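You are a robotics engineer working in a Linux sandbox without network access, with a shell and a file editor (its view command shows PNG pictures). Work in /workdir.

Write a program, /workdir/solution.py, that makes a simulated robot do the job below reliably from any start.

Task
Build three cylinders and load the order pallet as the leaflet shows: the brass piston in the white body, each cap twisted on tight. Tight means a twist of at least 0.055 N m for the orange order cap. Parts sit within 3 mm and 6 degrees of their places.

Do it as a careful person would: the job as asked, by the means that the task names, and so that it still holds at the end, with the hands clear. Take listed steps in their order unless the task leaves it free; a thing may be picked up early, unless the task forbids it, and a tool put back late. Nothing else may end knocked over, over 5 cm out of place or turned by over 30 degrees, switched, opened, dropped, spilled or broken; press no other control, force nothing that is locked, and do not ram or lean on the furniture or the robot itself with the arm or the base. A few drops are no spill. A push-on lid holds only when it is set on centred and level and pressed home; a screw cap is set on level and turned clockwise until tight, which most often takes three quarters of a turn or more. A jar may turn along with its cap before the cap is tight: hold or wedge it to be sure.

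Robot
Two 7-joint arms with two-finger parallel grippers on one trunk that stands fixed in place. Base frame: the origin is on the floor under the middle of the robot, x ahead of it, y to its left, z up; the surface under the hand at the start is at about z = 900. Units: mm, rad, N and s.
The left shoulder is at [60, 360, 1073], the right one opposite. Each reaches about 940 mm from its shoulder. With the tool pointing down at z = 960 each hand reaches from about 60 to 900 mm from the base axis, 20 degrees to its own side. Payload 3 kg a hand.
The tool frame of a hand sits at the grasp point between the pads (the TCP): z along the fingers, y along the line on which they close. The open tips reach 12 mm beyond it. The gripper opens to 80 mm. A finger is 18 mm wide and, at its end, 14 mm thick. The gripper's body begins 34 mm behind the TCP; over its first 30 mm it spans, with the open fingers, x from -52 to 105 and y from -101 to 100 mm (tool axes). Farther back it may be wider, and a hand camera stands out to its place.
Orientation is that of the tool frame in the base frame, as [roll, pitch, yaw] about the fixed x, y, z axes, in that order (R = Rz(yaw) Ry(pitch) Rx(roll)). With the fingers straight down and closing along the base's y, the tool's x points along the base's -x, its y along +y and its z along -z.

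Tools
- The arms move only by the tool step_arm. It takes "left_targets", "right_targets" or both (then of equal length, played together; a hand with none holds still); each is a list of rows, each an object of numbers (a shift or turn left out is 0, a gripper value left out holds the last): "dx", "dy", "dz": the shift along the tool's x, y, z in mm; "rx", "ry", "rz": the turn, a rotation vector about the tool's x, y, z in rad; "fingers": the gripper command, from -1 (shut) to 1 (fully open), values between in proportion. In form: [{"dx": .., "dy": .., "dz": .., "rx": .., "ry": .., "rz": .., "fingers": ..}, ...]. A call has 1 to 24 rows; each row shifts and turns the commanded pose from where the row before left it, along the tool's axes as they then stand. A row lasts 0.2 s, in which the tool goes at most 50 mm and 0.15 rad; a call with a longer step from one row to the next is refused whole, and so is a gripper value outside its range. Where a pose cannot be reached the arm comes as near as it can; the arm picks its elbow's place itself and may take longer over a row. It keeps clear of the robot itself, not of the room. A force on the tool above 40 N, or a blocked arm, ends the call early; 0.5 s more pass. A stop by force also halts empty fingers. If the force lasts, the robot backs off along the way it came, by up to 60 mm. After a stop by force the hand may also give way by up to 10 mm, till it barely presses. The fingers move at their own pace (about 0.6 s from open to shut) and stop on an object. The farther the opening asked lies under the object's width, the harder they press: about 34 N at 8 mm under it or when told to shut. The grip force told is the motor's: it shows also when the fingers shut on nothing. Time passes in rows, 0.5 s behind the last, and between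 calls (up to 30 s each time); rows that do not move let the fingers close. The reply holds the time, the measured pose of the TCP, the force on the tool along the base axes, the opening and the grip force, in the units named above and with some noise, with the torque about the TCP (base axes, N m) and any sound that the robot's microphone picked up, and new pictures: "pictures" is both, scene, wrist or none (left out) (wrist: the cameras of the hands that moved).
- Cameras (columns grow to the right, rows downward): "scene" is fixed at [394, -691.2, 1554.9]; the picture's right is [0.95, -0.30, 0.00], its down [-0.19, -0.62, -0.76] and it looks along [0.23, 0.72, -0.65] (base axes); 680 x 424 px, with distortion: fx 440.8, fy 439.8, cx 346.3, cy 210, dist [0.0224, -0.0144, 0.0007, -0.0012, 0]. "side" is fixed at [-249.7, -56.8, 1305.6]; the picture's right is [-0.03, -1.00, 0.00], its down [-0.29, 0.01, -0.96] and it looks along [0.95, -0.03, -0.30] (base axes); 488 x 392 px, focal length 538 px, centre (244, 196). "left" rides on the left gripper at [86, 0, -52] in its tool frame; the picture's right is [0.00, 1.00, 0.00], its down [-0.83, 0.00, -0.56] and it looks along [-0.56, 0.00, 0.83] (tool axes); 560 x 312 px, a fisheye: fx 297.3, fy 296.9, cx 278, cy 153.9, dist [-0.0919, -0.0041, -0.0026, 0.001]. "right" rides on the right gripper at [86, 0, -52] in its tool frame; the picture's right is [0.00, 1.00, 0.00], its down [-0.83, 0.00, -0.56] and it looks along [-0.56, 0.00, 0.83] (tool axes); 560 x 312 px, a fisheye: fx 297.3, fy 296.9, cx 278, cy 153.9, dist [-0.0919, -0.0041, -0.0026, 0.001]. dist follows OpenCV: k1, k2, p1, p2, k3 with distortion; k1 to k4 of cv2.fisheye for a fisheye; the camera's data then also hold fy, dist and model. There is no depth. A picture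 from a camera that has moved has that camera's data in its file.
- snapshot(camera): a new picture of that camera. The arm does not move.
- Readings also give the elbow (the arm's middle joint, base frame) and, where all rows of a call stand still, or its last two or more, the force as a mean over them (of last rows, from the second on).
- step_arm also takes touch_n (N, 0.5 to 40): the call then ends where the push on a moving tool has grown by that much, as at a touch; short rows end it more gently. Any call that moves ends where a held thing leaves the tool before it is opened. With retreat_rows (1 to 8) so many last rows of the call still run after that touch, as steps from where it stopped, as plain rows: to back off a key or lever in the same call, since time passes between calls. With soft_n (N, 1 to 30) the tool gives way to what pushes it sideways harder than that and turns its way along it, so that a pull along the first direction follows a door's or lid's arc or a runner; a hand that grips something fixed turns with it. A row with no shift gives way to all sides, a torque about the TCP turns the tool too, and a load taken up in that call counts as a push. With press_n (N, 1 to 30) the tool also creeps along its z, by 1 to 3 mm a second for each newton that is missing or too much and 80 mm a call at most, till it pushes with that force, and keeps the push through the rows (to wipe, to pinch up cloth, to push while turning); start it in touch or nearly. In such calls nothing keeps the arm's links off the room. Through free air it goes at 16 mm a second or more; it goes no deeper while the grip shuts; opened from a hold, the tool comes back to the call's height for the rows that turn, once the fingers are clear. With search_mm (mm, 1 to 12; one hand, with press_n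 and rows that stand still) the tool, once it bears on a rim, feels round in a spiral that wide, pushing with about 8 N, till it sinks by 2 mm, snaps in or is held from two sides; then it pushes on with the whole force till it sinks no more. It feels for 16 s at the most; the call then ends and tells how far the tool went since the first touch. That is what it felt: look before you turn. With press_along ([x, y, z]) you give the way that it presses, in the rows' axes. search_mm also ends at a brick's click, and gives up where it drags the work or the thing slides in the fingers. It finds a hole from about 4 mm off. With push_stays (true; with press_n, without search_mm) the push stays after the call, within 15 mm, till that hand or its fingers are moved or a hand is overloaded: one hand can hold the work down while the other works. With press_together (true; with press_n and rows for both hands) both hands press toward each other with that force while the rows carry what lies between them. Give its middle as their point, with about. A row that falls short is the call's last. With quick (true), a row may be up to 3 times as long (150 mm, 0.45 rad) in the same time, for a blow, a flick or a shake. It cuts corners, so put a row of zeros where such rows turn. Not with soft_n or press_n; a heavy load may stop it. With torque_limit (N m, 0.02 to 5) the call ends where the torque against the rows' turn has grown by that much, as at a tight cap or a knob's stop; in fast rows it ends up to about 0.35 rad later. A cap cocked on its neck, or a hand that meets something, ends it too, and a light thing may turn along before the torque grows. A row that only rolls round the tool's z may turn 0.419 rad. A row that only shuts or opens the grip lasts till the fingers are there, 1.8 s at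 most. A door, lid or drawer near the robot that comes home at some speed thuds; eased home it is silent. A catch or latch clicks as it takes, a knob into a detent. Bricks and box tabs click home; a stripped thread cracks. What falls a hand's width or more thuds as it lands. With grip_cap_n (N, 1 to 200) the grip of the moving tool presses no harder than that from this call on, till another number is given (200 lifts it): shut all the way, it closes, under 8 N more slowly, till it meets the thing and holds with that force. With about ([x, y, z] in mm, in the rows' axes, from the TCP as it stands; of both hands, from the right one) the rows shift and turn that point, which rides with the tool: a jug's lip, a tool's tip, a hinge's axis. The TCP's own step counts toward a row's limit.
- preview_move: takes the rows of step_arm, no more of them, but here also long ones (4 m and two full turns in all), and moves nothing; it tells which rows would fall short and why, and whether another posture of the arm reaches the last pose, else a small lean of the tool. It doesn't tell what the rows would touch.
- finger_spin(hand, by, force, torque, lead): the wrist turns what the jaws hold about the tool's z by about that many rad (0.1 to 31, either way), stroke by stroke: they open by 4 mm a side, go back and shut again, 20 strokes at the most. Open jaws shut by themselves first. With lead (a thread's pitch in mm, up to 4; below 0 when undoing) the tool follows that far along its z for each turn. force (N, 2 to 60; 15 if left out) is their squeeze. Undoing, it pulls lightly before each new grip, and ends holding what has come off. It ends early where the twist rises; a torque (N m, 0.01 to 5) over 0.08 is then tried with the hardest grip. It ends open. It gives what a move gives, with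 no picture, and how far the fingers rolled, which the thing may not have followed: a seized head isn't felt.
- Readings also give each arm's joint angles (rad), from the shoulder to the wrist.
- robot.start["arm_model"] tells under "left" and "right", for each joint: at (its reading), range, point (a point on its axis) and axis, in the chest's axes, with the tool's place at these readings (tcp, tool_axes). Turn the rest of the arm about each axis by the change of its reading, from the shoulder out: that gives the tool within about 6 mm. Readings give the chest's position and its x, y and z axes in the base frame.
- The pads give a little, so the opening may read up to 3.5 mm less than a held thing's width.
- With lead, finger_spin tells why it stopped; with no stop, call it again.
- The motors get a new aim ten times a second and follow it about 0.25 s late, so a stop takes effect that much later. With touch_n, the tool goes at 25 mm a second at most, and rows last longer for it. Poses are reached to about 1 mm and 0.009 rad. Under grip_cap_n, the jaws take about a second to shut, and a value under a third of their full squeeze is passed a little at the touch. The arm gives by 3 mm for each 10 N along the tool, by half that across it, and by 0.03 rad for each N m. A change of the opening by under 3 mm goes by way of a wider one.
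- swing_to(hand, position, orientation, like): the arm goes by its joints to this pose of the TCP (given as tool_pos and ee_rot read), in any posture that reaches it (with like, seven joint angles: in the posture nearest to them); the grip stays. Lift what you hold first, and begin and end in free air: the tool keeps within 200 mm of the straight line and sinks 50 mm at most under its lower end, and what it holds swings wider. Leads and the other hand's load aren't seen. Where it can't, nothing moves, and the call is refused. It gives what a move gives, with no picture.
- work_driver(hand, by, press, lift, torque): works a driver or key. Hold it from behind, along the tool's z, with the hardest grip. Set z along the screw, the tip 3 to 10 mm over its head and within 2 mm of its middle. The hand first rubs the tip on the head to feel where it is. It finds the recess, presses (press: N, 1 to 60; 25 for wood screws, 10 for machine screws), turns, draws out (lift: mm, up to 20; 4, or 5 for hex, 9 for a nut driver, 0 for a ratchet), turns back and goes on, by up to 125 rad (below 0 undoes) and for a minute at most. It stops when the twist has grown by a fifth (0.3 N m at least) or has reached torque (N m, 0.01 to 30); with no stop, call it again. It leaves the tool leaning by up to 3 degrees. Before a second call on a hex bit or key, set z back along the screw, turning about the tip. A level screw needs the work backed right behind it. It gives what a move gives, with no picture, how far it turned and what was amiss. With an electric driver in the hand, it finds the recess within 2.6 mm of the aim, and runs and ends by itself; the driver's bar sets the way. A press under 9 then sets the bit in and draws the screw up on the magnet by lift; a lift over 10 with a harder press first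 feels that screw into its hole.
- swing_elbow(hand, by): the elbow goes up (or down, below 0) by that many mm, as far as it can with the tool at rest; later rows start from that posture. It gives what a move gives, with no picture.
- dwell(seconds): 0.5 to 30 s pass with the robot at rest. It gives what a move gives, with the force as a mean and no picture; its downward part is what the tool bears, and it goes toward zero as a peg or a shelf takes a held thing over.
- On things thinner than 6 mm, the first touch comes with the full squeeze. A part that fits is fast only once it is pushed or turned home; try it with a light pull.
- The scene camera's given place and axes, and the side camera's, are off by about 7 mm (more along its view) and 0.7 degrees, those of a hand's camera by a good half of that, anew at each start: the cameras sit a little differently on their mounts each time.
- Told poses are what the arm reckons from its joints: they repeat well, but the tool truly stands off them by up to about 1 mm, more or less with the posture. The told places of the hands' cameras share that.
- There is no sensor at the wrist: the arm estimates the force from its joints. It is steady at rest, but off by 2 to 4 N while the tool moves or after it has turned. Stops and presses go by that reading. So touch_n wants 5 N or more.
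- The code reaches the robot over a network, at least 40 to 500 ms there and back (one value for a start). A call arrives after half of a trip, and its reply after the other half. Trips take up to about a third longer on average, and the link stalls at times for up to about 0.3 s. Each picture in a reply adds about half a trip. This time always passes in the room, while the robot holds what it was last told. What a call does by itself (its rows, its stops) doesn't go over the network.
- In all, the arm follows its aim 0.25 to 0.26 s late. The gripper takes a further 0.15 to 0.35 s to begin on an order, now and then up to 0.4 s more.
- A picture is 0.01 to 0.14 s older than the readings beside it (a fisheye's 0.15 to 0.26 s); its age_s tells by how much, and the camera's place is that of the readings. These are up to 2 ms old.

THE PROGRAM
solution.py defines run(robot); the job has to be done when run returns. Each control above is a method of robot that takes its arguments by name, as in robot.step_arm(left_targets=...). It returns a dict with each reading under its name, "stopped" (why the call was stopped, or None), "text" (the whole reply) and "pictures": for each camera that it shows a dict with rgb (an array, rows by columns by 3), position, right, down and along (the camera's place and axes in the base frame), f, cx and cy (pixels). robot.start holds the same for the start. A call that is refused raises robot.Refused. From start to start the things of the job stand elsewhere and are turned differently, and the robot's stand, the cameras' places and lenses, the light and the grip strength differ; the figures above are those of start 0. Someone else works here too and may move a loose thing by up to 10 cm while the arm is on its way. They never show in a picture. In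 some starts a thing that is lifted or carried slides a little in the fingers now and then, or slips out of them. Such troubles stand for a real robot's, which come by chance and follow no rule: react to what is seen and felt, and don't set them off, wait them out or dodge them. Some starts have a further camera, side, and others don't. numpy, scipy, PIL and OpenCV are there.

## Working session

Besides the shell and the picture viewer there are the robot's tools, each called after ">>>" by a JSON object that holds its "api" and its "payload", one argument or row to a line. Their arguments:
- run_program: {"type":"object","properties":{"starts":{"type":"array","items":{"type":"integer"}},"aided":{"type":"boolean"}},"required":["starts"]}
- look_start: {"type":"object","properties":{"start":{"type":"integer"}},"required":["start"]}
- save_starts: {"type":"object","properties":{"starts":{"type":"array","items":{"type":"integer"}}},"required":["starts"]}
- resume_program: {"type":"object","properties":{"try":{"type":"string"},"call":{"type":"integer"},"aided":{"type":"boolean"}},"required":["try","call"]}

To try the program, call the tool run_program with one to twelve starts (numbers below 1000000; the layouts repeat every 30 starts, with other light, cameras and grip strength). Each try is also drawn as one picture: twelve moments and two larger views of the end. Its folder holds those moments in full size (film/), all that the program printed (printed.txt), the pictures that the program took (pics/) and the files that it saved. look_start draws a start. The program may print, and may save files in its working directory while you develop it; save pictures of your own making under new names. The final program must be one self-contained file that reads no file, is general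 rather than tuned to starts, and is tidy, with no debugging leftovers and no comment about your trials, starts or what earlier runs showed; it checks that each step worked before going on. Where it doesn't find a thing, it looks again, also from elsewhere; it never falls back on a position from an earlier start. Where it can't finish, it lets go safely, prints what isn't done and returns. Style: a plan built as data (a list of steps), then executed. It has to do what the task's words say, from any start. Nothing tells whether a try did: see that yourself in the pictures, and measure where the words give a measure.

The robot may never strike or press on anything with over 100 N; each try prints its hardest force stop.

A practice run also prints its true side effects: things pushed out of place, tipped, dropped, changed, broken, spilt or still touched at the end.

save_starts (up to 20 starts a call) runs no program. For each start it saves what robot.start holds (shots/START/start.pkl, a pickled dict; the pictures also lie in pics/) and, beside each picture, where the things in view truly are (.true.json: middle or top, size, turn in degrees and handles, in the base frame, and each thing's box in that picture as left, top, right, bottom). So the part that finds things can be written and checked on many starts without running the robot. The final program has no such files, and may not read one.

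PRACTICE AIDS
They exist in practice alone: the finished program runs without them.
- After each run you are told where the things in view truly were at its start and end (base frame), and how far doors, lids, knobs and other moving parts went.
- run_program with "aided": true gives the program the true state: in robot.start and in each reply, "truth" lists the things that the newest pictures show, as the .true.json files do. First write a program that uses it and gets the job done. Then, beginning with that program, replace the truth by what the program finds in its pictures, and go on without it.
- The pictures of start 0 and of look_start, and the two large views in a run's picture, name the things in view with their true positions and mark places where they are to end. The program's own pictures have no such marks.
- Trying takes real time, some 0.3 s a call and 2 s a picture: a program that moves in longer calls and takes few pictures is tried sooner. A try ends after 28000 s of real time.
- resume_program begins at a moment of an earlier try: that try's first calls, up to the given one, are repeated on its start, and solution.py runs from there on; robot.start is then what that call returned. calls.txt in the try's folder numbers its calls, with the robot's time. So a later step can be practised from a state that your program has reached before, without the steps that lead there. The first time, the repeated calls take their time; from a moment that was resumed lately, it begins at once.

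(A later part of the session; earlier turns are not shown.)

```bash
cd /workdir && cat src/f1_cell.py src/f2_scout.py
```

```text
# ---------------------------------------------------------------- the work place

TABLE = 900.0
CARRY_HEIGHT = 105.0
HEADINGS = np.radians(np.arange(0, 360, 15))


class Cell:
    """The two arms and all that is known of the things on the table."""

    def __init__(self, robot):
        self.robot = robot
        self.arms = [Arm(robot, 'left'), Arm(robot, 'right')]
        self.workers, self.active = [], None  # the arms with calibrated cameras, and the one that moved last
        self.held = None  # the part in the active hand, with its pose in the tool frame
        self.pallet = self.easel = self.site = None
        self.trays, self.fixtures, self.loose = [], [], []
        self.doubtful = []  # what may be parts that lie in an odd way
        self.stacks = {pocket: [] for pocket in POCKETS}
        self.twists = {pocket: [] for pocket in POCKETS}  # what each pull on a cap took
        self.table = TABLE

    @property
    def loaded(self):
        return [part for stack in self.stacks.values() for part in stack]

    def things(self, *without):
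        everything = [self.pallet, self.easel, *self.fixtures, *self.loose, *self.loaded]
        return [thing for thing in everything if thing is not None and thing not in without]

    def cloud(self, *without):
        return np.vstack([np.zeros((0, 3))] + [thing.cloud for thing in self.things(*without)])

    # moving about

    def hub(self, arm, pose, height):
        """A place near pose where the hand can turn freely: nearer the shoulder, and in front of the leaflet."""
        out = (pose.p - arm.reach.shoulder) * [1, 1, 0]
        point = arm.reach.shoulder + unit(out) * np.clip(np.linalg.norm(out), 400, 620)
        if self.site is not None:
            point = self.site(np.minimum(self.site.local(point), [10, math.inf, math.inf]))
        return Pose(np.array([*point[:2], height]), pose.R)

    def route(self, arm, goal):
        """Poses that lead to goal: up, across at a safe height, and down."""
        start, cloud, reach, best = arm.aim, self.cloud(), arm.reach, (-math.inf, None)
        if gap(start.p, goal.p) < 5 and np.linalg.norm(turn_vector(start.R.T @ goal.R)) < 0.05:
            return reach.between(start, goal)
        low = self.table + CARRY_HEIGHT
        a, b = (pose.at_height(max(pose.p[2], low)) for pose in (start, goal))
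        ways = [[]]
        for height in (max(a.p[2], b.p[2]), low + 90):
            near, far = self.hub(arm, a, height), self.hub(arm, b, height)
            ways += [[far], [near], [near, far], [near, Pose(near.p, far.R)], [Pose(far.p, near.R), far]]
        for way in ways:
            stations = [a, *way, b]
            across = [pose for p, q in zip(stations, stations[1:]) for pose in reach.between(p, q)]
            rolls = [reach.posture(pose)[4] for pose in (a, *across)]
            room = min([reach.clearance(pose, 60, cloud, self.table) for pose in across[:-1]], default=40)
            merit = min(room, 15) - 20 * sum(reach.strain(pose) == math.inf for pose in across[:-1])
            merit -= 100 * (np.abs(np.diff(rolls)).max(initial=0) > 1)
            if merit > best[0]:
                up = reach.between(start, a) if a.p[2] > start.p[2] + 0.5 else []
                best = merit, up + across + (reach.between(b, goal) if b.p[2] > goal.p[2] + 0.5 else [])
            if merit >= 15:
                break
        return best[1]

    def travel(self, arm, goal, opening=None, look=False):
        for other in self.arms:
            if other is not arm:
                self.park(other, wide=gap(goal.p, other.home.p) < 350 or other.parked_wide)
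        self.active, arm.parked_wide = arm, False
        for _ in range(2):
            stopped = arm.follow(self.route(arm, goal), opening=opening, look=look)
            if not stopped and np.linalg.norm(arm.tool.p - goal.p) < 3:
                return
            if stopped and stopped != 'out of reach':
                raise Setback(stopped)
            if stopped:
                self.swing(arm, self.hub(arm, goal, self.table + CARRY_HEIGHT + 90))
        arm.reach.snags.append(goal)
        raise Setback('the arm did not get there')

    def swing(self, arm, goal):
        """Gets an arm that is stuck at a joint's limit into another posture."""
        arm.go(arm.tool.at_height(max(arm.tool.p[2], goal.p[2])))
        try:
            arm.reply = self.robot.swing_to(hand=arm.name, position=(goal.p + arm.shift).tolist(),
                                            orientation=Rotation.from_matrix(goal.R).as_euler('xyz').tolist())
        except self.robot.Refused as refusal:
            raise Setback(str(refusal))
        arm.aim, arm.doubt = arm.tool, 2.0

    def park(self, arm, wide=False):
        """Takes an arm out of the way: to its home, or farther out to its side."""
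        goal, arm.parked_wide = arm.home.moved(np.array([-90, 240 * arm.reach.side, 0]) * wide), wide
        if np.linalg.norm(arm.aim.p - goal.p) > 20:
            arm.follow(self.route(arm, goal))

    def viewpoints(self, arm, point, distance, headings, pitches):
        """The tool poses, with their strain, from which the camera sees point in its middle."""
        cloud, found = self.cloud(), []
        for heading in headings:
            for pitch in pitches:
                R = fingers_down(heading, pitch)
                tool = Pose(point - R @ (CAMERA_PLACE + distance * CAMERA_AXIS), R)
                strain = max(arm.reach.strain(pose) for pose in (tool, tool.raised(15)))
                if strain < 1 and arm.reach.clearance(tool, 80, cloud, self.table) > 18:
                    found.append((strain, tool))
        return found

    def hidden(self, point, tool, *without):
        """Whether a known thing stands between a point and the camera of this tool pose."""
        return any(thing.hides(tool(CAMERA_PLACE), point[None])[0] for thing in self.things(*without))

    def look_at(self, point, distance, heading):
        """A view of point from about this heading, by the arm that finds that easiest, or None."""
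        options = []
        for arm in [self.active] if self.held else self.workers or self.arms:
            for strain, tool in self.viewpoints(arm, point, distance, heading + HEADINGS[::2], (-0.15, 0, 0.2)):
                cost = strain + abs(wrap(tool.heading - heading)) + abs(tool.R[2, 0] - 0.15)
                cost += 3 * (distance < 250 and self.hidden(point, tool))
                options.append((cost + 0.5 * (arm is not self.active), arm, tool))
        if not options:
            return None
        _, arm, tool = min(options, key=lambda option: option[0])
        self.travel(arm, tool, opening=None if self.held else 80, look=True)
        return arm.look()

    # the pallet and the cameras

    def spot_pallet(self, view, expected):
        """The pallet's pose as this view shows it, sought near the expected one and then anywhere."""
        blockers = self.loaded
        score, pose = search(PALLET, [expected.turned(a) for a in (-0.05, 0, 0.05)], 14, 2, [view], blockers, 3)
        if score < 0.4:
            score, pose = (pallet_guesses([view], expected.p[2]) or [(0, None)])[0]
        if score < 0.4:
            return None
        pose, share = refine(PALLET, pose, [5, 5, 5, 0.02, 0.02, 0.05], [view], blockers, (5, 3, 2))
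        return pose if share > 0.5 else None

    def set_pallet(self, pose):
        """Notes where the pallet is now; its load goes along."""
        pose = flat(*pose.p, pose.heading)
        for thing in self.loaded:
            thing.pose = pose @ self.pallet.pose.inverse() @ thing.pose
        self.pallet = Thing(PALLET, pose, 'pallet')

    def recheck_pallet(self):
        """Looks whether the pallet is still where it was, and follows it if it has been moved."""
        known = self.pallet.pose
        for distance, heading in ((290, 0), (400, 0.8), (400, -0.8)):
            view = self.look_at(known.p, distance, known.heading + heading)
            pose = view and self.spot_pallet(view, known)
            if pose:
                return self.set_pallet(view.level(pose, np.zeros(3), known.p[2]))
        raise Setback('the pallet was not found')

    def find_pallet(self):
        pictures, top = self.robot.start['pictures'], self.table + PALLET_HEIGHT
        hands = [arm.view(pictures[arm.name]) for arm in self.arms if arm.name in pictures]
        fixed = [View(picture) for name, picture in pictures.items() if name in ('scene', 'side')]
        guesses = pallet_guesses(hands, top)[:2] + pallet_guesses(fixed, top)[:2]
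        guesses = [pose for score, pose in sorted(guesses, key=lambda guess: -guess[0]) if score > 0.45]
        sweep = [flat(550, y, top) for y in (0, 300, -300)]
        for guess in guesses + sweep:
            view = self.look_at(guess.p, 340 if guess in guesses else 460, guess.heading)
            pose = view and self.spot_pallet(view, guess)
            if pose:
                self.set_pallet(pose.at_height(top))
                self.site = self.pallet.pose.at_height(self.table)
                self.easel = Thing(EASEL, self.site @ flat(130, 35, 0), 'leaflet')
                return
        raise Setback('the pallet was not found')

    def calibration_poses(self, arm):
        """Reachable views of the pallet that differ as much as they can, in the order of their headings."""
        pallet, options = self.pallet.pose, []
        for distance, pitches in ((175, (0, 0.3)), (185, (-0.3,)), (270, (0,))):
            headings = pallet.heading + np.radians(np.arange(-120, 121, 30))
            options += [(distance, tool) for _, tool in self.viewpoints(arm, pallet.p, distance, headings, pitches)]
        marks = [np.array([*tool.R[:, 1], 2 * tool.R[2, 0], distance / 130]) for distance, tool in options]
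        chosen = list(range(min(1, len(options))))
        while chosen and len(chosen) < min(8, len(options)):
            chosen.append(int(np.argmax([min(np.linalg.norm(m - marks[i]) for i in chosen) for m in marks])))
        return sorted((options[i][1] for i in chosen), key=arm.reach.heading)

    def touch_pallet(self, arm):
        """The height of the pallet's plate, felt with the shut fingers."""
        pallet = self.pallet.pose
        poses = [Pose(pallet([8, 0, FINGER_TIP]), fingers_down(pallet.heading + heading)) for heading in HEADINGS]
        tool = min(poses, key=lambda pose: arm.reach.strain(pose.raised(60)) + abs(wrap(pose.heading - pallet.heading)))
        if arm.reach.strain(tool.raised(60)) == math.inf:
            return None
        self.travel(arm, tool.raised(14), opening=0)
        for _ in range(2):
            short = arm.feel_down(tool.raised(-9), 2)
        height = arm.tool.p[2] - FINGER_TIP
        arm.go(tool.raised(40))
        return height if 1 < short < 17 else None

    def calibrate(self, arm):
        """Finds how this arm's camera sits on its mount; returns the pallet's pose as this arm tells it."""
        seen = []
        for tool in self.calibration_poses(arm):
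            self.travel(arm, tool, opening=80, look=True)
            view = arm.look()
            pose = self.spot_pallet(view, self.pallet.pose)
            if pose is None:
                continue
            if gap(pose.p, self.pallet.pose.p) > 18 or abs(wrap(pose.heading - self.pallet.pose.heading)) > 0.1:
                self.set_pallet(pose.at_height(self.pallet.pose.p[2]))
                raise Setback('the pallet has moved')
            seen.append((view, find_edges(PALLET, pose, view, self.loaded, 2)))
        if len(seen) < 4:
            return None
        felt = self.touch_pallet(arm)
        start = self.pallet.pose.at_height(felt or self.pallet.pose.p[2])

        def errors(x):
            return np.concatenate([misses(view, start.nudged(x[:6]), marks, view.told.nudged(x[6:]))
                                   for view, marks in seen])

        x, spread = np.zeros(12), np.array([5, 5, 0 if felt else 1, 0, 0, 0.03, 3, 3, 3, 0.01, 0.01, 0.01])
        for scale in (20, 3, 0.7):
            x = solve(errors, x, spread, scale)
        if np.median(np.abs(errors(x))) > 0.8:
            raise Setback('the views of the pallet disagree')
        arm.mount = x[6:]
        return start.nudged(x[:6])

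    def set_up(self):
        """Calibrates each arm that reaches the pallet, and brings both into one frame."""
        nearest = sorted(self.arms, key=lambda arm: gap(arm.reach.shoulder, self.pallet.pose.p))
        for arm in nearest:
            if arm in self.workers or self.workers and gap(arm.reach.shoulder, self.pallet.pose.p) > 800:
                continue
            pose = self.calibrate(arm)
            if pose is None:
                continue
            if self.workers:
                arm.shift_frame(pose.p - self.pallet.pose.p)
            else:
                self.set_pallet(pose)
                self.table = pose.p[2] - PALLET_HEIGHT
                self.site = self.pallet.pose.at_height(self.table)
            self.workers.append(arm)
        if not self.workers:
            raise Setback('no camera could be calibrated')


# ---------------------------------------------------------------- looking for the parts

SURE, FAINT = 0.6, 0.3
CAP_LEAN = 0.15  # of a cap that rests on a tray's rim
SIDES = (0.0, 0.9, -0.9)  # headings to look from, in the pallet's frame
# the places to look at from each of these sides
SURVEYS = [
    [(0, 260), (130, 260), (100, 20), (-30, 20), (-10, -210), (160, -230)],
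    [(200, -240), (60, -300), (-60, -150), (90, -40), (-60, 120), (60, 200), (100, 350)],
    [(200, 320), (0, 350), (80, 120), (-70, 20), (90, -40), (20, -180), (100, -330)],
]


class Scout(Cell):
    """Finds and measures the things round the pallet."""

    def scan(self, places, side):
        views = [self.look_at(self.site([x, y, 0]), 290, self.site.heading + side) for x, y in places]
        return [view for view in views if view is not None]

    def find_fixtures(self, views):
        """Finds the leaflet, the trays and the key set, which the hand has to keep clear of."""
        def near(shape, x, y):
            return locate(shape, self.site @ flat(x, y, 0), views, [self.pallet])

        self.easel = near(EASEL, 142, 35) or self.easel
        self.trays = [tray for tray in (near(PARTS_TRAY, 10, -206), near(BODY_TRAY, 10, 168)) if tray]
        self.fixtures = [thing for thing in (*self.trays, near(KEY_SET, 117, 54)) if thing]

    def floor(self, points):
        """The height of what lies under these points: table, tray, pallet or its load."""
        z = np.full(np.shape(points)[:-1], self.table)
        for tray in self.trays:
            z = np.where((np.abs(tray.pose.local(points)[..., :2]) < tray.shape.half).all(-1), z + TRAY_FLOOR, z)
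        local = self.pallet.pose.local(points)[..., :2]
        z = np.where((np.abs(local) < [55, 83]).all(-1), self.pallet.pose.p[2], z)
        z = z - POCKET_DEPTH * (np.linalg.norm(np.abs(local) - POCKETS['green'], axis=-1) < POCKET_RADIUS - 6)
        for part in self.loaded:
            over = np.linalg.norm(part.pose.local(points)[..., :2], axis=-1) < part.shape.radius
            z = np.maximum(z, over * (part.pose.p[2] + part.shape.height))
        return z

    def grounded(self, point):
        return np.array([*point[:2], float(self.floor(point))])

    def rests(self, part, point):
        """The poses in which a part may rest at point: as it was seen, and a cap also leaning on a tray's rim."""
        if part.name != 'cap' or part.fallen:
            return [resting(part.shape, self.grounded(point), part.pose.axis)]
        poses = [resting(part.shape, self.grounded(point), UP)]
        for tray in self.trays:
            local = tray.pose.local(point)
            beyond = np.abs(local[:2]) - tray.shape.half
            k = beyond.argmax()
            if -24 < beyond[k] < 22:
                away = tray.pose.R[:, k] * np.sign(local[k] * beyond[k])
                poses.append(resting(part.shape, self.grounded(point), unit(UP + CAP_LEAN * away)))
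        return poses

    def match(self, name, point, views, radius=8):
        """The part of this kind that best explains the views near point: upright if it can be, else fallen."""
        shape, ground = KINDS[name].shape, self.grounded(point)
        blockers, middle = self.things(*self.loose), UP * shape.height / 2
        views = sorted((view for view in views if view.sees(ground[None] + middle, blockers)[0]),
                       key=lambda view: np.linalg.norm(view.camera.p - ground))[:3]
        score, pose = search(shape, [resting(shape, ground, UP)], radius, 1.6, views, blockers)
        if 0.12 < score < 0.8:
            poses = [resting(shape, ground, axis) for axis in fallen_axes(shape)]
            _, fallen = search(shape, poses, 6, 2, views, blockers)
            poses = [fallen.turned(angle, fallen(middle)) for angle in (-0.17, 0, 0.17)]
            other, fallen = search(shape, poses, 1, 1, views, blockers)
            if other > score + 0.08:
                score, pose = other, fallen
        score, pose = search(shape, [pose], 1, 0.5, views, blockers)
        return Thing(shape, pose, name, score)

    def measure(self, part, views, radius):
        """Corrects a loose part's pose from close views; returns how well it fits them."""
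        shape, blockers, middle = part.shape, self.things(part), UP * part.shape.height / 2
        score, pose = search(shape, [part.pose], radius, 1, views, blockers, 2.5)
        fits, spread = [], [3, 3, 1, 0, 0, 0.2 * part.fallen]
        for rest in self.rests(part, pose(middle)):
            pose, share = refine(shape, rest, spread, views, blockers, (5, 3, 2), Pose(rest(middle)))
            fits.append((share, views[-1].level(pose, middle, rest(middle)[2])))
        share, pose = max(fits, key=lambda fit: fit[0])
        if min(score, share) > FAINT:
            part.pose = pose
        return min(score, share)

    def spots(self, names, views):
        """For each kind of part, the places where the views show something of its tone and size."""
        points = plane(self.site, np.arange(-150, 330, 2), np.arange(-420, 460, 2))
        points[..., 2] = self.floor(points) + 9
        vacant = np.ones(points.shape[:2], bool)
        for part in self.loose:
            vacant &= np.linalg.norm((points - part.middle)[..., :2], axis=2) > part.shape.radius
        spots = {name: [] for name in names}
        for view in views:
            pixels, way = view.project(points), points - view.camera.p
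            clear = vacant & view.shows(pixels) & (np.linalg.norm(way, axis=2) < np.minimum(-1.9 * way[..., 2], 430))
            clear[clear] = view.sees(points[clear], self.things(*self.loose))
            for name in names:
                shape = KINDS[name].shape
                image = sample(salience(view, shape.tone), pixels) * clear
                for spot in peaks(image, shape.radius / 3, int(shape.radius) | 1, 0.1, 24):
                    if all(gap(points[spot], other) > 5 for other in spots[name]):
                        spots[name].append(points[spot])
        return spots

    def has_room(self, part):
        """Whether a part can be there at all.  Only a cap is sought on a body: a bore looks like a spring."""
        if part.name != 'cap' and any(gap(part.middle, other.middle) < other.shape.radius for other in self.loaded):
            return False
        boxes = [box_distance(thing.pose.local(part.middle), *box)
                 for thing in (self.easel, *self.fixtures) for box in thing.shape.boxes]
        radius = part.shape.radius
        apart = [math.dist(part.middle, other.middle) / (radius + other.shape.radius) for other in self.loose]
        return min(boxes) > 3 and min(apart, default=1) > 0.6

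    def witnesses(self, part, views):
        """How many of the views show a part clearly."""
        blockers = self.things(part)
        return sum(contrast(part.shape, part.pose, grid([-1, 0, 1], [-1, 0, 1], [0]), [view], blockers).max() > SURE
                   for view in views)

    def verify(self, part):
        """Takes a close look at a supposed part; tells whether it is real."""
        view = self.look_at(part.middle, 190, self.site.heading) or self.look_at(part.middle, 300, self.site.heading)
        if view is None:
            return False
        seen = self.match(part.name, part.middle, [view])
        part.pose, part.score = seen.pose, self.measure(seen, [view], 2)
        return part.score > SURE

    def missing(self, needed):
        return needed - Counter(part.name for part in (*self.loose, *self.loaded))

    def add_parts(self, views, needed):
        """Notes the missing parts that the views show; what only one view shows is looked at closely first."""
        spots = self.spots(self.missing(needed), views)
        found = [self.match(name, spot, views) for name in spots for spot in spots[name]]
        looks = 0
        for part in sorted(found, key=lambda part: -part.score):
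            refuted = any(other.name == part.name and gap(other.middle, part.middle) < 10 for other in self.doubtful)
            if part.score < 0.45 or refuted or not self.missing(needed)[part.name] or not self.has_room(part):
                continue
            if part.score > 0.75 and self.witnesses(part, views) > 1:
                self.loose.append(part)
            elif looks < 4:
                looks += 1
                (self.loose if self.verify(part) else self.doubtful).append(part)

    def survey(self, needed):
        """Finds the loose parts anew, from more and more sides as long as one is missing."""
        self.loose, self.doubtful, views = [], [], []
        for side, places in zip(SIDES, SURVEYS):
            views += self.scan(places, side)
            if len(self.fixtures) < 3:
                self.find_fixtures(views)
            self.add_parts(views, needed)
            if not self.missing(needed):
                return

    def seek(self, needed, name, near):
        """Looks for a missing part round a point, and then everywhere."""
        self.doubtful, views = [], []
        for side in SIDES:
            views += self.scan([self.site.local(near)[:2]], side)
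            self.add_parts(views, Counter({name: needed[name]}))
            if not self.missing(needed)[name]:
                return
        self.survey(needed)

    def trust(self, name):
        """For want of a better one, takes the likeliest of the doubtful parts of this kind for real."""
        parts = [part for part in self.doubtful if part.name == name and part.score > FAINT and self.has_room(part)]
        if parts:
            self.loose.append(max(parts, key=lambda part: part.score))
```

```bash
cd /workdir && cat src/g1_plan.py src/g2_hands.py
```

```text
# ---------------------------------------------------------------- choosing grasps

FINE_HEADINGS = np.radians(np.arange(0, 360, 10))
PITCHES = (0, 0.1, -0.1, 0.2, -0.2, 0.3, -0.3, 0.4, -0.4)
STEEP_PITCHES = (0.5, -0.5, -0.6, -0.7, -0.85)
RIGHTING_LEAN = 0.62
TWIST_HOLD = 5.3
PULL = 0.3  # a cap is turned in pulls of this angle


@dataclass
class Grasp:
    cost: float
    arm: Arm = None
    part: Thing = None
    grip: Pose = None  # the tool in the part's frame
    opening: float = 0.0


NO_GRASP = Grasp(math.inf)


def cheapest(grasps):
    return min(grasps, key=lambda grasp: grasp.cost)


def finger_drop(R):
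    """How far the lowest corner of the finger tips lies under the TCP."""
    return -FINGER_TIP * R[2, 2] + FINGER_HALF * abs(R[2, 0])


def standing_grip(hold, heading, pitch):
    R = fingers_down(heading, pitch)
    return Pose(UP * max(hold, FINGER_HALF * abs(R[2, 0]) + 1) - FINGER_TIP * R[:, 2], R)


def styles(name, pitches):
    """The ways to grip a standing part, as cost, height of the finger tips and pitch, the best first."""
    return sorted((5 * abs(pitch) + 1.2 * rank, hold, pitch)
                  for rank, hold in enumerate(KINDS[name].holds) for pitch in pitches)


def lying_grip(part, way, pitch):
    """The grip across a lying part, with the camera facing along its axis (way 1) or against it (way -1)."""
    axis, floor = way * part.pose.axis, part.cloud[:, 2].min()
    R = fingers_down(math.atan2(axis[1], axis[0]), pitch)
    point = part.pose(UP * KINDS[part.name].lying_hold)
    beyond = np.clip((point[2] - floor - 0.8 - FINGER_HALF * abs(R[2, 0])) / -R[2, 2], 0, 5)
    return part.pose.inverse() @ Pose(point - (FINGER_TIP - beyond) * R[:, 2], R)


def grip_families(part, hold, pitch):
    """Lists of grips on a part; within each list the part sits in the hand in the same way."""
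    if abs(part.pose.axis[2]) < 0.7:
        return [[lying_grip(part, way, pitch)] for way in (1, -1)]
    foot = Pose(np.zeros(3)).nudged([0, 0, part.shape.height, math.pi, 0, 0] if part.fallen else np.zeros(6))
    return [[foot @ standing_grip(hold, heading, pitch) for heading in FINE_HEADINGS]]


class Planner(Scout):
    """Chooses how to take parts and where to turn the hand."""

    def rate(self, arm, tool, name, opening, cloud, limit=math.inf):
        """How awkward a pose for gripping or letting go is: 0 if easy, inf if impossible or worse than limit."""
        cost = arm.reach.strain(tool)
        if cost < limit:
            cost = max(cost, arm.reach.strain(tool.at_height(self.table + CARRY_HEIGHT)))
        if cost >= limit:
            return math.inf
        room = arm.reach.clearance(tool, opening, cloud, self.table, (opening - KINDS[name].width) / 2)
        return cost + 0.4 * max(0, 8 - room) + 6 * max(0, 1.5 - room) if room > -1 else math.inf

    def turning(self, tool):
        return 0.05 * abs(wrap(tool.heading - self.site.heading))

    def best_grasp(self, arm, part, grips):
        best, cloud, width = NO_GRASP, self.cloud(part), KINDS[part.name].width
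        openings = ((width + 14, 0), (width + 6, 0.8)) if arm in self.workers else ((width + 20, 3),)
        for grip in grips:
            tool = part.pose @ grip
            for opening, cost in openings:
                cost += self.turning(tool)
                cost += self.rate(arm, tool, part.name, opening, cloud, best.cost - cost)
                if cost < best.cost:
                    cost += sum(1.5 * self.hidden(part.middle, tool.raised(height), part) for height in (30, 75))
                if cost < best.cost:
                    best = Grasp(cost, arm, part, grip, opening)
        return best

    def best_setting(self, arm, name, tools, cloud, liking=None):
        """The cost of the easiest of these poses for letting a part go, and that pose."""
        best = math.inf, None
        for tool in tools:
            cost = (liking or self.turning)(tool)
            cost += self.rate(arm, tool, name, KINDS[name].width + 9, cloud, best[0] - cost)
            if cost < best[0]:
                best = cost, tool
        return best

    def mouth(self, pocket):
        """The middle of the opening that the next part goes into."""
        stack = self.stacks[pocket]
        return stack[0].pose(UP * stack[0].shape.height) if stack else self.pallet.pose([*POCKETS[pocket], 0])

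    def pocket_setting(self, arm, name, held, pocket):
        goal = self.mouth(pocket) - UP * KINDS[name].entered
        tools = [flat(*goal, heading) @ held.inverse() for heading in HEADINGS]
        return self.best_setting(arm, name, tools, self.cloud(*self.stacks[pocket]))

    def direct_grasp(self, part, pocket):
        """The grasp with which one arm can best take a part straight to its place."""
        best = NO_GRASP
        for cost, hold, pitch in () if part.fallen else styles(part.name, PITCHES):
            for arm in self.workers:
                extra = cost + 0.3 * (arm is not self.active)
                if extra < best.cost:
                    extra += self.pocket_setting(arm, part.name, standing_grip(hold, 0, pitch).inverse(), pocket)[0]
                if extra < best.cost:
                    grasp = self.best_grasp(arm, part, [standing_grip(hold, h, pitch) for h in FINE_HEADINGS])
                    best = cheapest([best, replace(grasp, cost=grasp.cost + extra)])
        return best

    def free_spots(self, *without):
        """Places on the trays' floors, the roomiest first."""
        cloud = self.cloud(*without)
        cloud = cloud[cloud[:, 2] < self.table + 60]
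        spots = [spot for tray in self.trays for spot in
                 tray.pose(grid(*(span(32 - half, half - 32, 22) for half in tray.shape.half), [TRAY_FLOOR]))]
        rooms = [np.linalg.norm(cloud[:, :2] - spot[:2], axis=1).min() for spot in spots]
        return [spots[i] for i in np.argsort(rooms)[::-1] if rooms[i] > 26]

    def resting_tools(self, held, shape, spot, pitch):
        """Tool poses of this pitch at which a held part just touches down at spot."""
        tools = []
        for heading in HEADINGS:
            tool = Pose(np.zeros(3), fingers_down(heading, pitch))
            part = Thing(shape, tool @ held)
            lift = max(-part.cloud[:, 2].min(), finger_drop(tool.R) + 0.8)
            tools.append(tool.moved(spot - part.middle * [1, 1, 0] + UP * lift))
        return tools

    def tray_setting(self, arm, name, held, spot, cloud):
        """How best to let a held part go at spot.

        That is so nearly upright that it comes to stand; failing that, lying with its top toward the
        shoulder, from where it can be stood up.
        """
        shape, low, high = KINDS[name].shape, min(STEEP_PITCHES), max(STEEP_PITCHES)
        axis = -held.axis if name == 'spring' and held.axis[2] > 0 else held.axis
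        upright = math.atan2(-axis[0], -axis[2])
        for pitch in dict.fromkeys(float(np.clip(upright, low + k, high - k)) for k in (0, 0.1, 0.2)):
            if abs(pitch - upright) < RIGHTING_LEAN:
                cost, tool = self.best_setting(arm, name, self.resting_tools(held, shape, spot, pitch), cloud)
                if tool is not None:
                    return cost + 5 * abs(pitch - upright), tool
        lying = upright - math.copysign(math.pi / 2 + droop(shape), upright)
        if not low - 0.3 < lying < high + 0.3:
            return math.inf, None
        inward = unit((arm.reach.shoulder - spot) * [1, 1, 0])
        return self.best_setting(arm, name, self.resting_tools(held, shape, spot, np.clip(lying, low, high)), cloud,
                                 lambda tool: 14 - 2 * (tool @ held).axis @ inward)

    def relay_grasp(self, part):
        """The grasp with which a part can best be taken to a tray, and stood up there if it has fallen."""
        best, spots, cloud = NO_GRASP, self.free_spots(part)[:8], self.cloud(part)
        for _, hold, pitch in styles(part.name, PITCHES + STEEP_PITCHES):
            for arm, grips in product(self.arms, grip_families(part, hold, pitch)):
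                grasp = self.best_grasp(arm, part, grips) if abs(pitch) < best.cost else NO_GRASP
                if grasp.cost + abs(pitch) < best.cost:
                    costs = [self.tray_setting(arm, part.name, grasp.grip.inverse(), spot, cloud)[0] for spot in spots]
                    grasp.cost += abs(pitch) + min(costs, default=math.inf)
                    best = cheapest([best, grasp])
        return best

    def best_stroke(self, pocket):
        """The arm, the first tool pose and the number of pulls for the best clockwise turn of a cap."""
        cloud, seat = self.cloud(*self.stacks[pocket]), Pose(self.stacks[pocket][-1].pose.p)
        best, step = (math.inf,), FINE_HEADINGS[1]
        for pitch in PITCHES[:5]:
            for arm in self.workers:
                extra = 8 * abs(pitch) + 0.3 * (arm is not self.active)
                if extra >= best[0]:
                    continue
                tools = [seat @ standing_grip(TWIST_HOLD, -heading, pitch) for heading in FINE_HEADINGS]
                costs = 2 * [self.rate(arm, tool, 'cap', 52, cloud) for tool in tools]
                for first, tool in enumerate(tools):
                    for count in (8, 11, 14):
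                        cost = extra + max(costs[first:first + count + 1]) + (14 - count) / 6 + self.turning(tool)
                        if cost < best[0]:
                            best = cost, arm, tool, int(count * step / PULL)
        if best[0] == math.inf:
            raise Setback('the cap is out of reach')
        return best[1:]


# ---------------------------------------------------------------- handling the parts

HIGH_LOOK = 75.0
CAP_FLANGE, CAP_GRIP = 4.3, 3.0
PECKS = [(0, 0), (0, 0), (1.2, 0), (-1.2, 0)]  # where to try a hole, in the tool's axes
# Pressed down, a body is wedged in its pocket and turns along only under about twice the 0.055 N m of a
# tight cap.  The twist asked for lies above that figure by as much as its reading is unsteady.
WEDGING_PRESS, LEAST_PULLS, TIGHT_TWIST = 28, 6, 0.07


class Hands(Planner):
    """Picks parts up, sets them down and twists the caps."""

    def check(self, part, arm, views, radius):
        """Makes sure that a part is still where it was seen.  Only a calibrated camera may correct its pose."""
        view, blockers, exact = views[-1], self.things(part), arm in self.workers
        for tray in self.trays if exact and len(views) == 1 else ():
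            pose, share = refine(tray.shape, tray.pose, [1, 1, 0, 0, 0, 0.005], views, self.things(tray))
            tray.pose = pose if share > SURE else tray.pose
        if exact and self.measure(part, views, radius) <= FAINT:
            raise Gone(part)
        if visible_edges(part.shape, part.pose, view, blockers)[1] > 0.4:
            if search(part.shape, [part.pose], 1 if exact else 12, 1, [view], blockers, 2.5)[0] < FAINT:
                raise Gone(part)

    def approach(self, grasp):
        """Looks at the part twice on the way down, and ends with the open fingers round it."""
        arm, part = grasp.arm, grasp.part
        self.travel(arm, (part.pose @ grasp.grip).raised(HIGH_LOOK), opening=grasp.opening + 20, look=True)
        views = [arm.look()]
        self.check(part, arm, views, 7)
        tool = part.pose @ grasp.grip
        if self.rate(arm, tool, part.name, grasp.opening, self.cloud(part)) > grasp.cost + 4:
            return False
        over = part.cloud[:, 2].max() + finger_drop(tool.R) - tool.p[2] + 8
        arm.move(tool.raised(over + 8), opening=grasp.opening, look=True)
        views.append(arm.look())
        self.check(part, arm, views, 2)
        tool = part.pose @ grasp.grip
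        arm.move(tool.raised(over))
        if arm.feel_down(tool) > 2.5:
            raise Gone(part)
        return True

    def pick(self, grasp):
        """Grips a part and checks its width.  Gives up if a close look shows that this grasp does not suit."""
        arm, part = grasp.arm, grasp.part
        try:
            if not self.approach(grasp):
                return False
            held = Thing(part.shape, arm.tool.inverse() @ part.pose, part.name)
            if not KINDS[part.name].fits(arm.grip(0)):
                arm.grip(grasp.opening)
                raise Gone(part)
        except Setback:
            arm.reach.snags.append(part.pose @ grasp.grip)
            raise
        self.loose.remove(part)
        self.held = held
        return True

    def holds(self):
        return self.held is not None and self.active.opening > KINDS[self.held.name].width - 4

    def measure_held(self, view, felt):
        """Corrects the held part's pose in the hand from a picture; returns the part as it is in the room.

        One picture tells a direction well and a distance badly.  So the part is taken to have kept its height,
        or, if that would put it far aside and its height was not just felt, to have slid straight down.
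        """
        held, eye = self.held, view.camera.p
        if not self.holds():
            raise Setback(f'the {held.name} has slipped out')
        known, pads = view.tool @ held.pose, view.tool.nudged([0, 0, FINGER_TIP - 3, 0, 0, 0])
        slid = [pads.nudged([0, 0, down, 0, tilt, 0]) @ pads.inverse() @ known
                for down in span(-4, 10, 1.5) for tilt in span(-0.3, 0.3, 0.1)]
        pose, held.score = track(held.shape, known, [2, 1.5, 2, 0.005, 0.02, 0], slid, 2, view, frame=pads)
        if held.score > FAINT:
            pinch = known.local(pads.p) * UP
            seen, was = pose(pinch), known(pinch)
            by_height, by_reach = (was - eye)[2] / (seen - eye)[2], gap(was, eye) / gap(seen, eye)
            scale = by_height if felt or abs(by_height - by_reach) * gap(seen, eye) < 2 else by_reach
            held.pose = view.tool.inverse() @ pose.moved((seen - eye) * (scale - 1))
            if held.score > 0.75:  # the part is truly midway between the fingers
                self.active.mount[0] -= 0.25 * held.pose(pinch)[1]
        return Thing(held.shape, view.tool @ held.pose)

    def measure_mouth(self, pocket, view, *blockers):
        """Corrects the poses of the pallet and of the body in this pocket from a close view."""
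        known, place = self.pallet.pose, np.array([*POCKETS[pocket], 0])
        others = [known.turned(angle, known(place)) for angle in span(-0.08, 0.08, 0.02)]
        pose, share = track(PALLET, known, [2, 2, 2, 0, 0, 0.02], others, 7, view, [*self.loaded, *blockers])
        if share < 0.45:
            raise Setback('the pallet is not where it was')
        self.set_pallet(view.level(pose, place, known.p[2]))
        self.pallet.score = share
        if self.stacks[pocket]:
            body, *inside = self.stacks[pocket]
            others = [part for part in self.loaded if part is not body and (part not in inside or part.name == 'cap')]
            seat = self.pallet.pose @ flat(*POCKETS[pocket], -POCKET_DEPTH)
            pose, body.score = refine(body.shape, seat, [1, 1, 1, 0, 0, 0], [view], [self.pallet, *others, *blockers])
            pose = view.level(pose, UP * body.shape.height, seat.p[2] + body.shape.height)
            body.pose = pose if body.score > FAINT else seat

    def sight(self, pocket, felt=False):
        """Measures the held part and its place in one picture, so that the camera's errors cancel."""
        view = self.active.look()
        self.measure_mouth(pocket, view, self.measure_held(view, felt))

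    def place(self, pocket):
        """Lowers the held part into the pocket, or into the body that stands there, and lets go."""
        arm, held, kind = self.active, self.held, KINDS[self.held.name]
        _, tool = self.pocket_setting(arm, held.name, held.pose, pocket)
        if tool is None:
            raise Setback('its place cannot be reached')
        heading, felt = (tool @ held.pose).heading, False

        def over(height):
            return flat(*self.mouth(pocket), heading).raised(height) @ held.pose.inverse()

        def deepest():
            """How deep the part can go before the finger tips meet the rim."""
            return min(kind.sink + 1.5, over(0).p[2] - finger_drop(tool.R) - self.mouth(pocket)[2] - 0.7)

        def depth():
            return over(0).p[2] - arm.tool.p[2]

        def entered():
            return depth() > min(kind.entered, deepest() - 1)

        self.travel(arm, over(24), look=True)
        self.sight(pocket)
        for x, y in PECKS:
            arm.feel_down(over(8), look=True)
            self.sight(pocket, felt)
            aside = tool.R @ [x, y, 0] * [1, 1, 0]
            arm.feel_down(over(2).moved(aside), 2)
            arm.feel_down(over(-deepest()).moved(aside), 2)
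            if entered():
                return self.let_go()
            felt = depth() > -10
            if felt:  # it stands on the rim, which tells how far it hangs out of the fingers
                rise = depth() - 0.5 * bool(self.stacks[pocket])
                held.pose = arm.tool.inverse() @ (arm.tool @ held.pose).raised(rise)
        arm.press(8, [], search_mm=3)
        if not entered():
            raise Setback(f'the {held.name} does not go in')
        arm.press(1)
        return self.let_go()

    def let_go(self):
        """Opens the hand, lifts it and looks at what it left."""
        arm, self.held = self.active, None
        arm.grip(arm.opening + 10)
        arm.move(arm.tool.raised(50), look=True)
        return arm.look()

    def put_down(self, pocket=None):
        """Stands the held part on a tray, where it can best be taken on to pocket."""
        arm, held, cloud, options = self.active, self.held, self.cloud(), []
        for spot in self.free_spots():
            cost, tool = self.tray_setting(arm, held.name, held.pose, spot, cloud)
            if tool is not None:
                part = Thing(held.shape, Pose(spot), held.name)
                options.append((cost + (min(self.direct_grasp(part, pocket).cost, 20) if pocket else 0), tool, part))
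            if options and options[-1][0] < 1.5 or len(options) > 8 and min(o[0] for o in options) < 20:
                break
        if not options:
            raise Setback('there is no room on the trays')
        _, tool, part = min(options, key=lambda option: option[0])
        self.travel(arm, tool.raised(22))
        arm.feel_down(tool.raised(-0.3), 2)
        view = self.let_go()
        if arm in self.workers:
            part = self.match(part.name, part.pose.p, [view], 12)
        self.loose.append(part)

    def seated(self, name, pocket):
        return Thing(KINDS[name].shape, Pose(self.mouth(pocket) - UP * KINDS[name].sink), name)

    def evidence(self, part, pocket, view):
        """How surely a view shows this part in its place, from 0 to 1."""
        if part.name == 'spring':
            return coil_evidence(self.stacks[pocket][0], view)
        if 'piston' in part.name:
            return view.at(view.layer(part.shape.tone), part.pose(spokes(8) * 2 + UP * part.shape.height)).mean()
        poses = [part.pose, part.pose.raised(CAP_FLANGE)] if part.name == 'cap' else [part.pose]
        return search(part.shape, poses, 2, 0.5, [view], [self.pallet, *self.loaded])[0]

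    def confirm(self, name, pocket, view=None, least=0.45):
        """Looks, from other sides too if need be, whether the part is in its place, and notes it there if so."""
        for side in (None, *SIDES):
            if side is not None:
                view = self.look_at(self.mouth(pocket) + 12 * UP, 160, self.pallet.pose.heading + side)
            if view is not None:
                self.measure_mouth(pocket, view, self.seated(name, pocket))
                part = self.seated(name, pocket)
                evidence = self.evidence(part, pocket, view)
                if evidence > least:
                    self.stacks[pocket].append(part)
                    return True
        return False

    def grip_cap(self, pocket):
        """Feels whether a cap is seated in its body, and grips its rim; returns the arm and how often it can pull."""
        body, cap = self.stacks[pocket][0], self.stacks[pocket][-1]
        arm, tool, pulls = self.best_stroke(pocket)
        grip = Pose(cap.pose.p).inverse() @ tool
        self.travel(arm, tool.raised(40), opening=60, look=True)
        self.measure_mouth(pocket, arm.look())
        cap.pose = self.seated('cap', pocket).pose
        top = cap.pose.p[2] + cap.shape.height
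        tool = (cap.pose @ grip).at_height(top + finger_drop(tool.R))
        arm.move(tool.raised(14), opening=0)
        raised = arm.feel_down(tool.raised(-5), 2) - 5
        if abs(raised) > 2.2:
            cap.pose = cap.pose.raised(CAP_FLANGE)
            self.loose.append(self.stacks[pocket].pop())
            self.twists[pocket].clear()
            raise Setback('the cap is not seated in its body')
        arm.move(tool.raised(raised + 8), opening=54, look=True)
        view = arm.look()
        pose, cap.score = refine(cap.shape, cap.pose, [1, 1, 1, 0, 0, 0], [view], [body])
        pose = view.level(pose, UP * cap.shape.height, top)
        tool = (pose @ grip).at_height(top + raised - CAP_GRIP - FINGER_TIP * tool.R[2, 2])
        if arm.feel_down(tool, 3) > 1.2 or not KINDS['cap'].fits(arm.grip(0)):
            raise Setback('the cap could not be gripped')
        return arm, pulls

    def is_tight(self, pocket):
        """Whether a cap has been turned well past the end of its thread, with enough twist at the last."""
        twists = self.twists[pocket]
        return len(twists) >= LEAST_PULLS and np.mean(twists[-3:]) > TIGHT_TWIST

    def tighten(self, pocket):
        """One clockwise stroke on a cap, which ends once the cap is tight."""
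        arm, pulls = self.grip_cap(pocket)
        height = arm.tool.p[2]
        try:
            arm.press(WEDGING_PRESS)
            for _ in range(pulls):
                twist = arm.twist(PULL, WEDGING_PRESS)
                if abs(arm.tool.p[2] - height) > 5 or not KINDS['cap'].fits(arm.opening):
                    raise Setback('the fingers have slipped on the cap')
                self.twists[pocket].append(twist)
                if self.is_tight(pocket):
                    break
        finally:
            arm.press(1)
        self.let_go()
```

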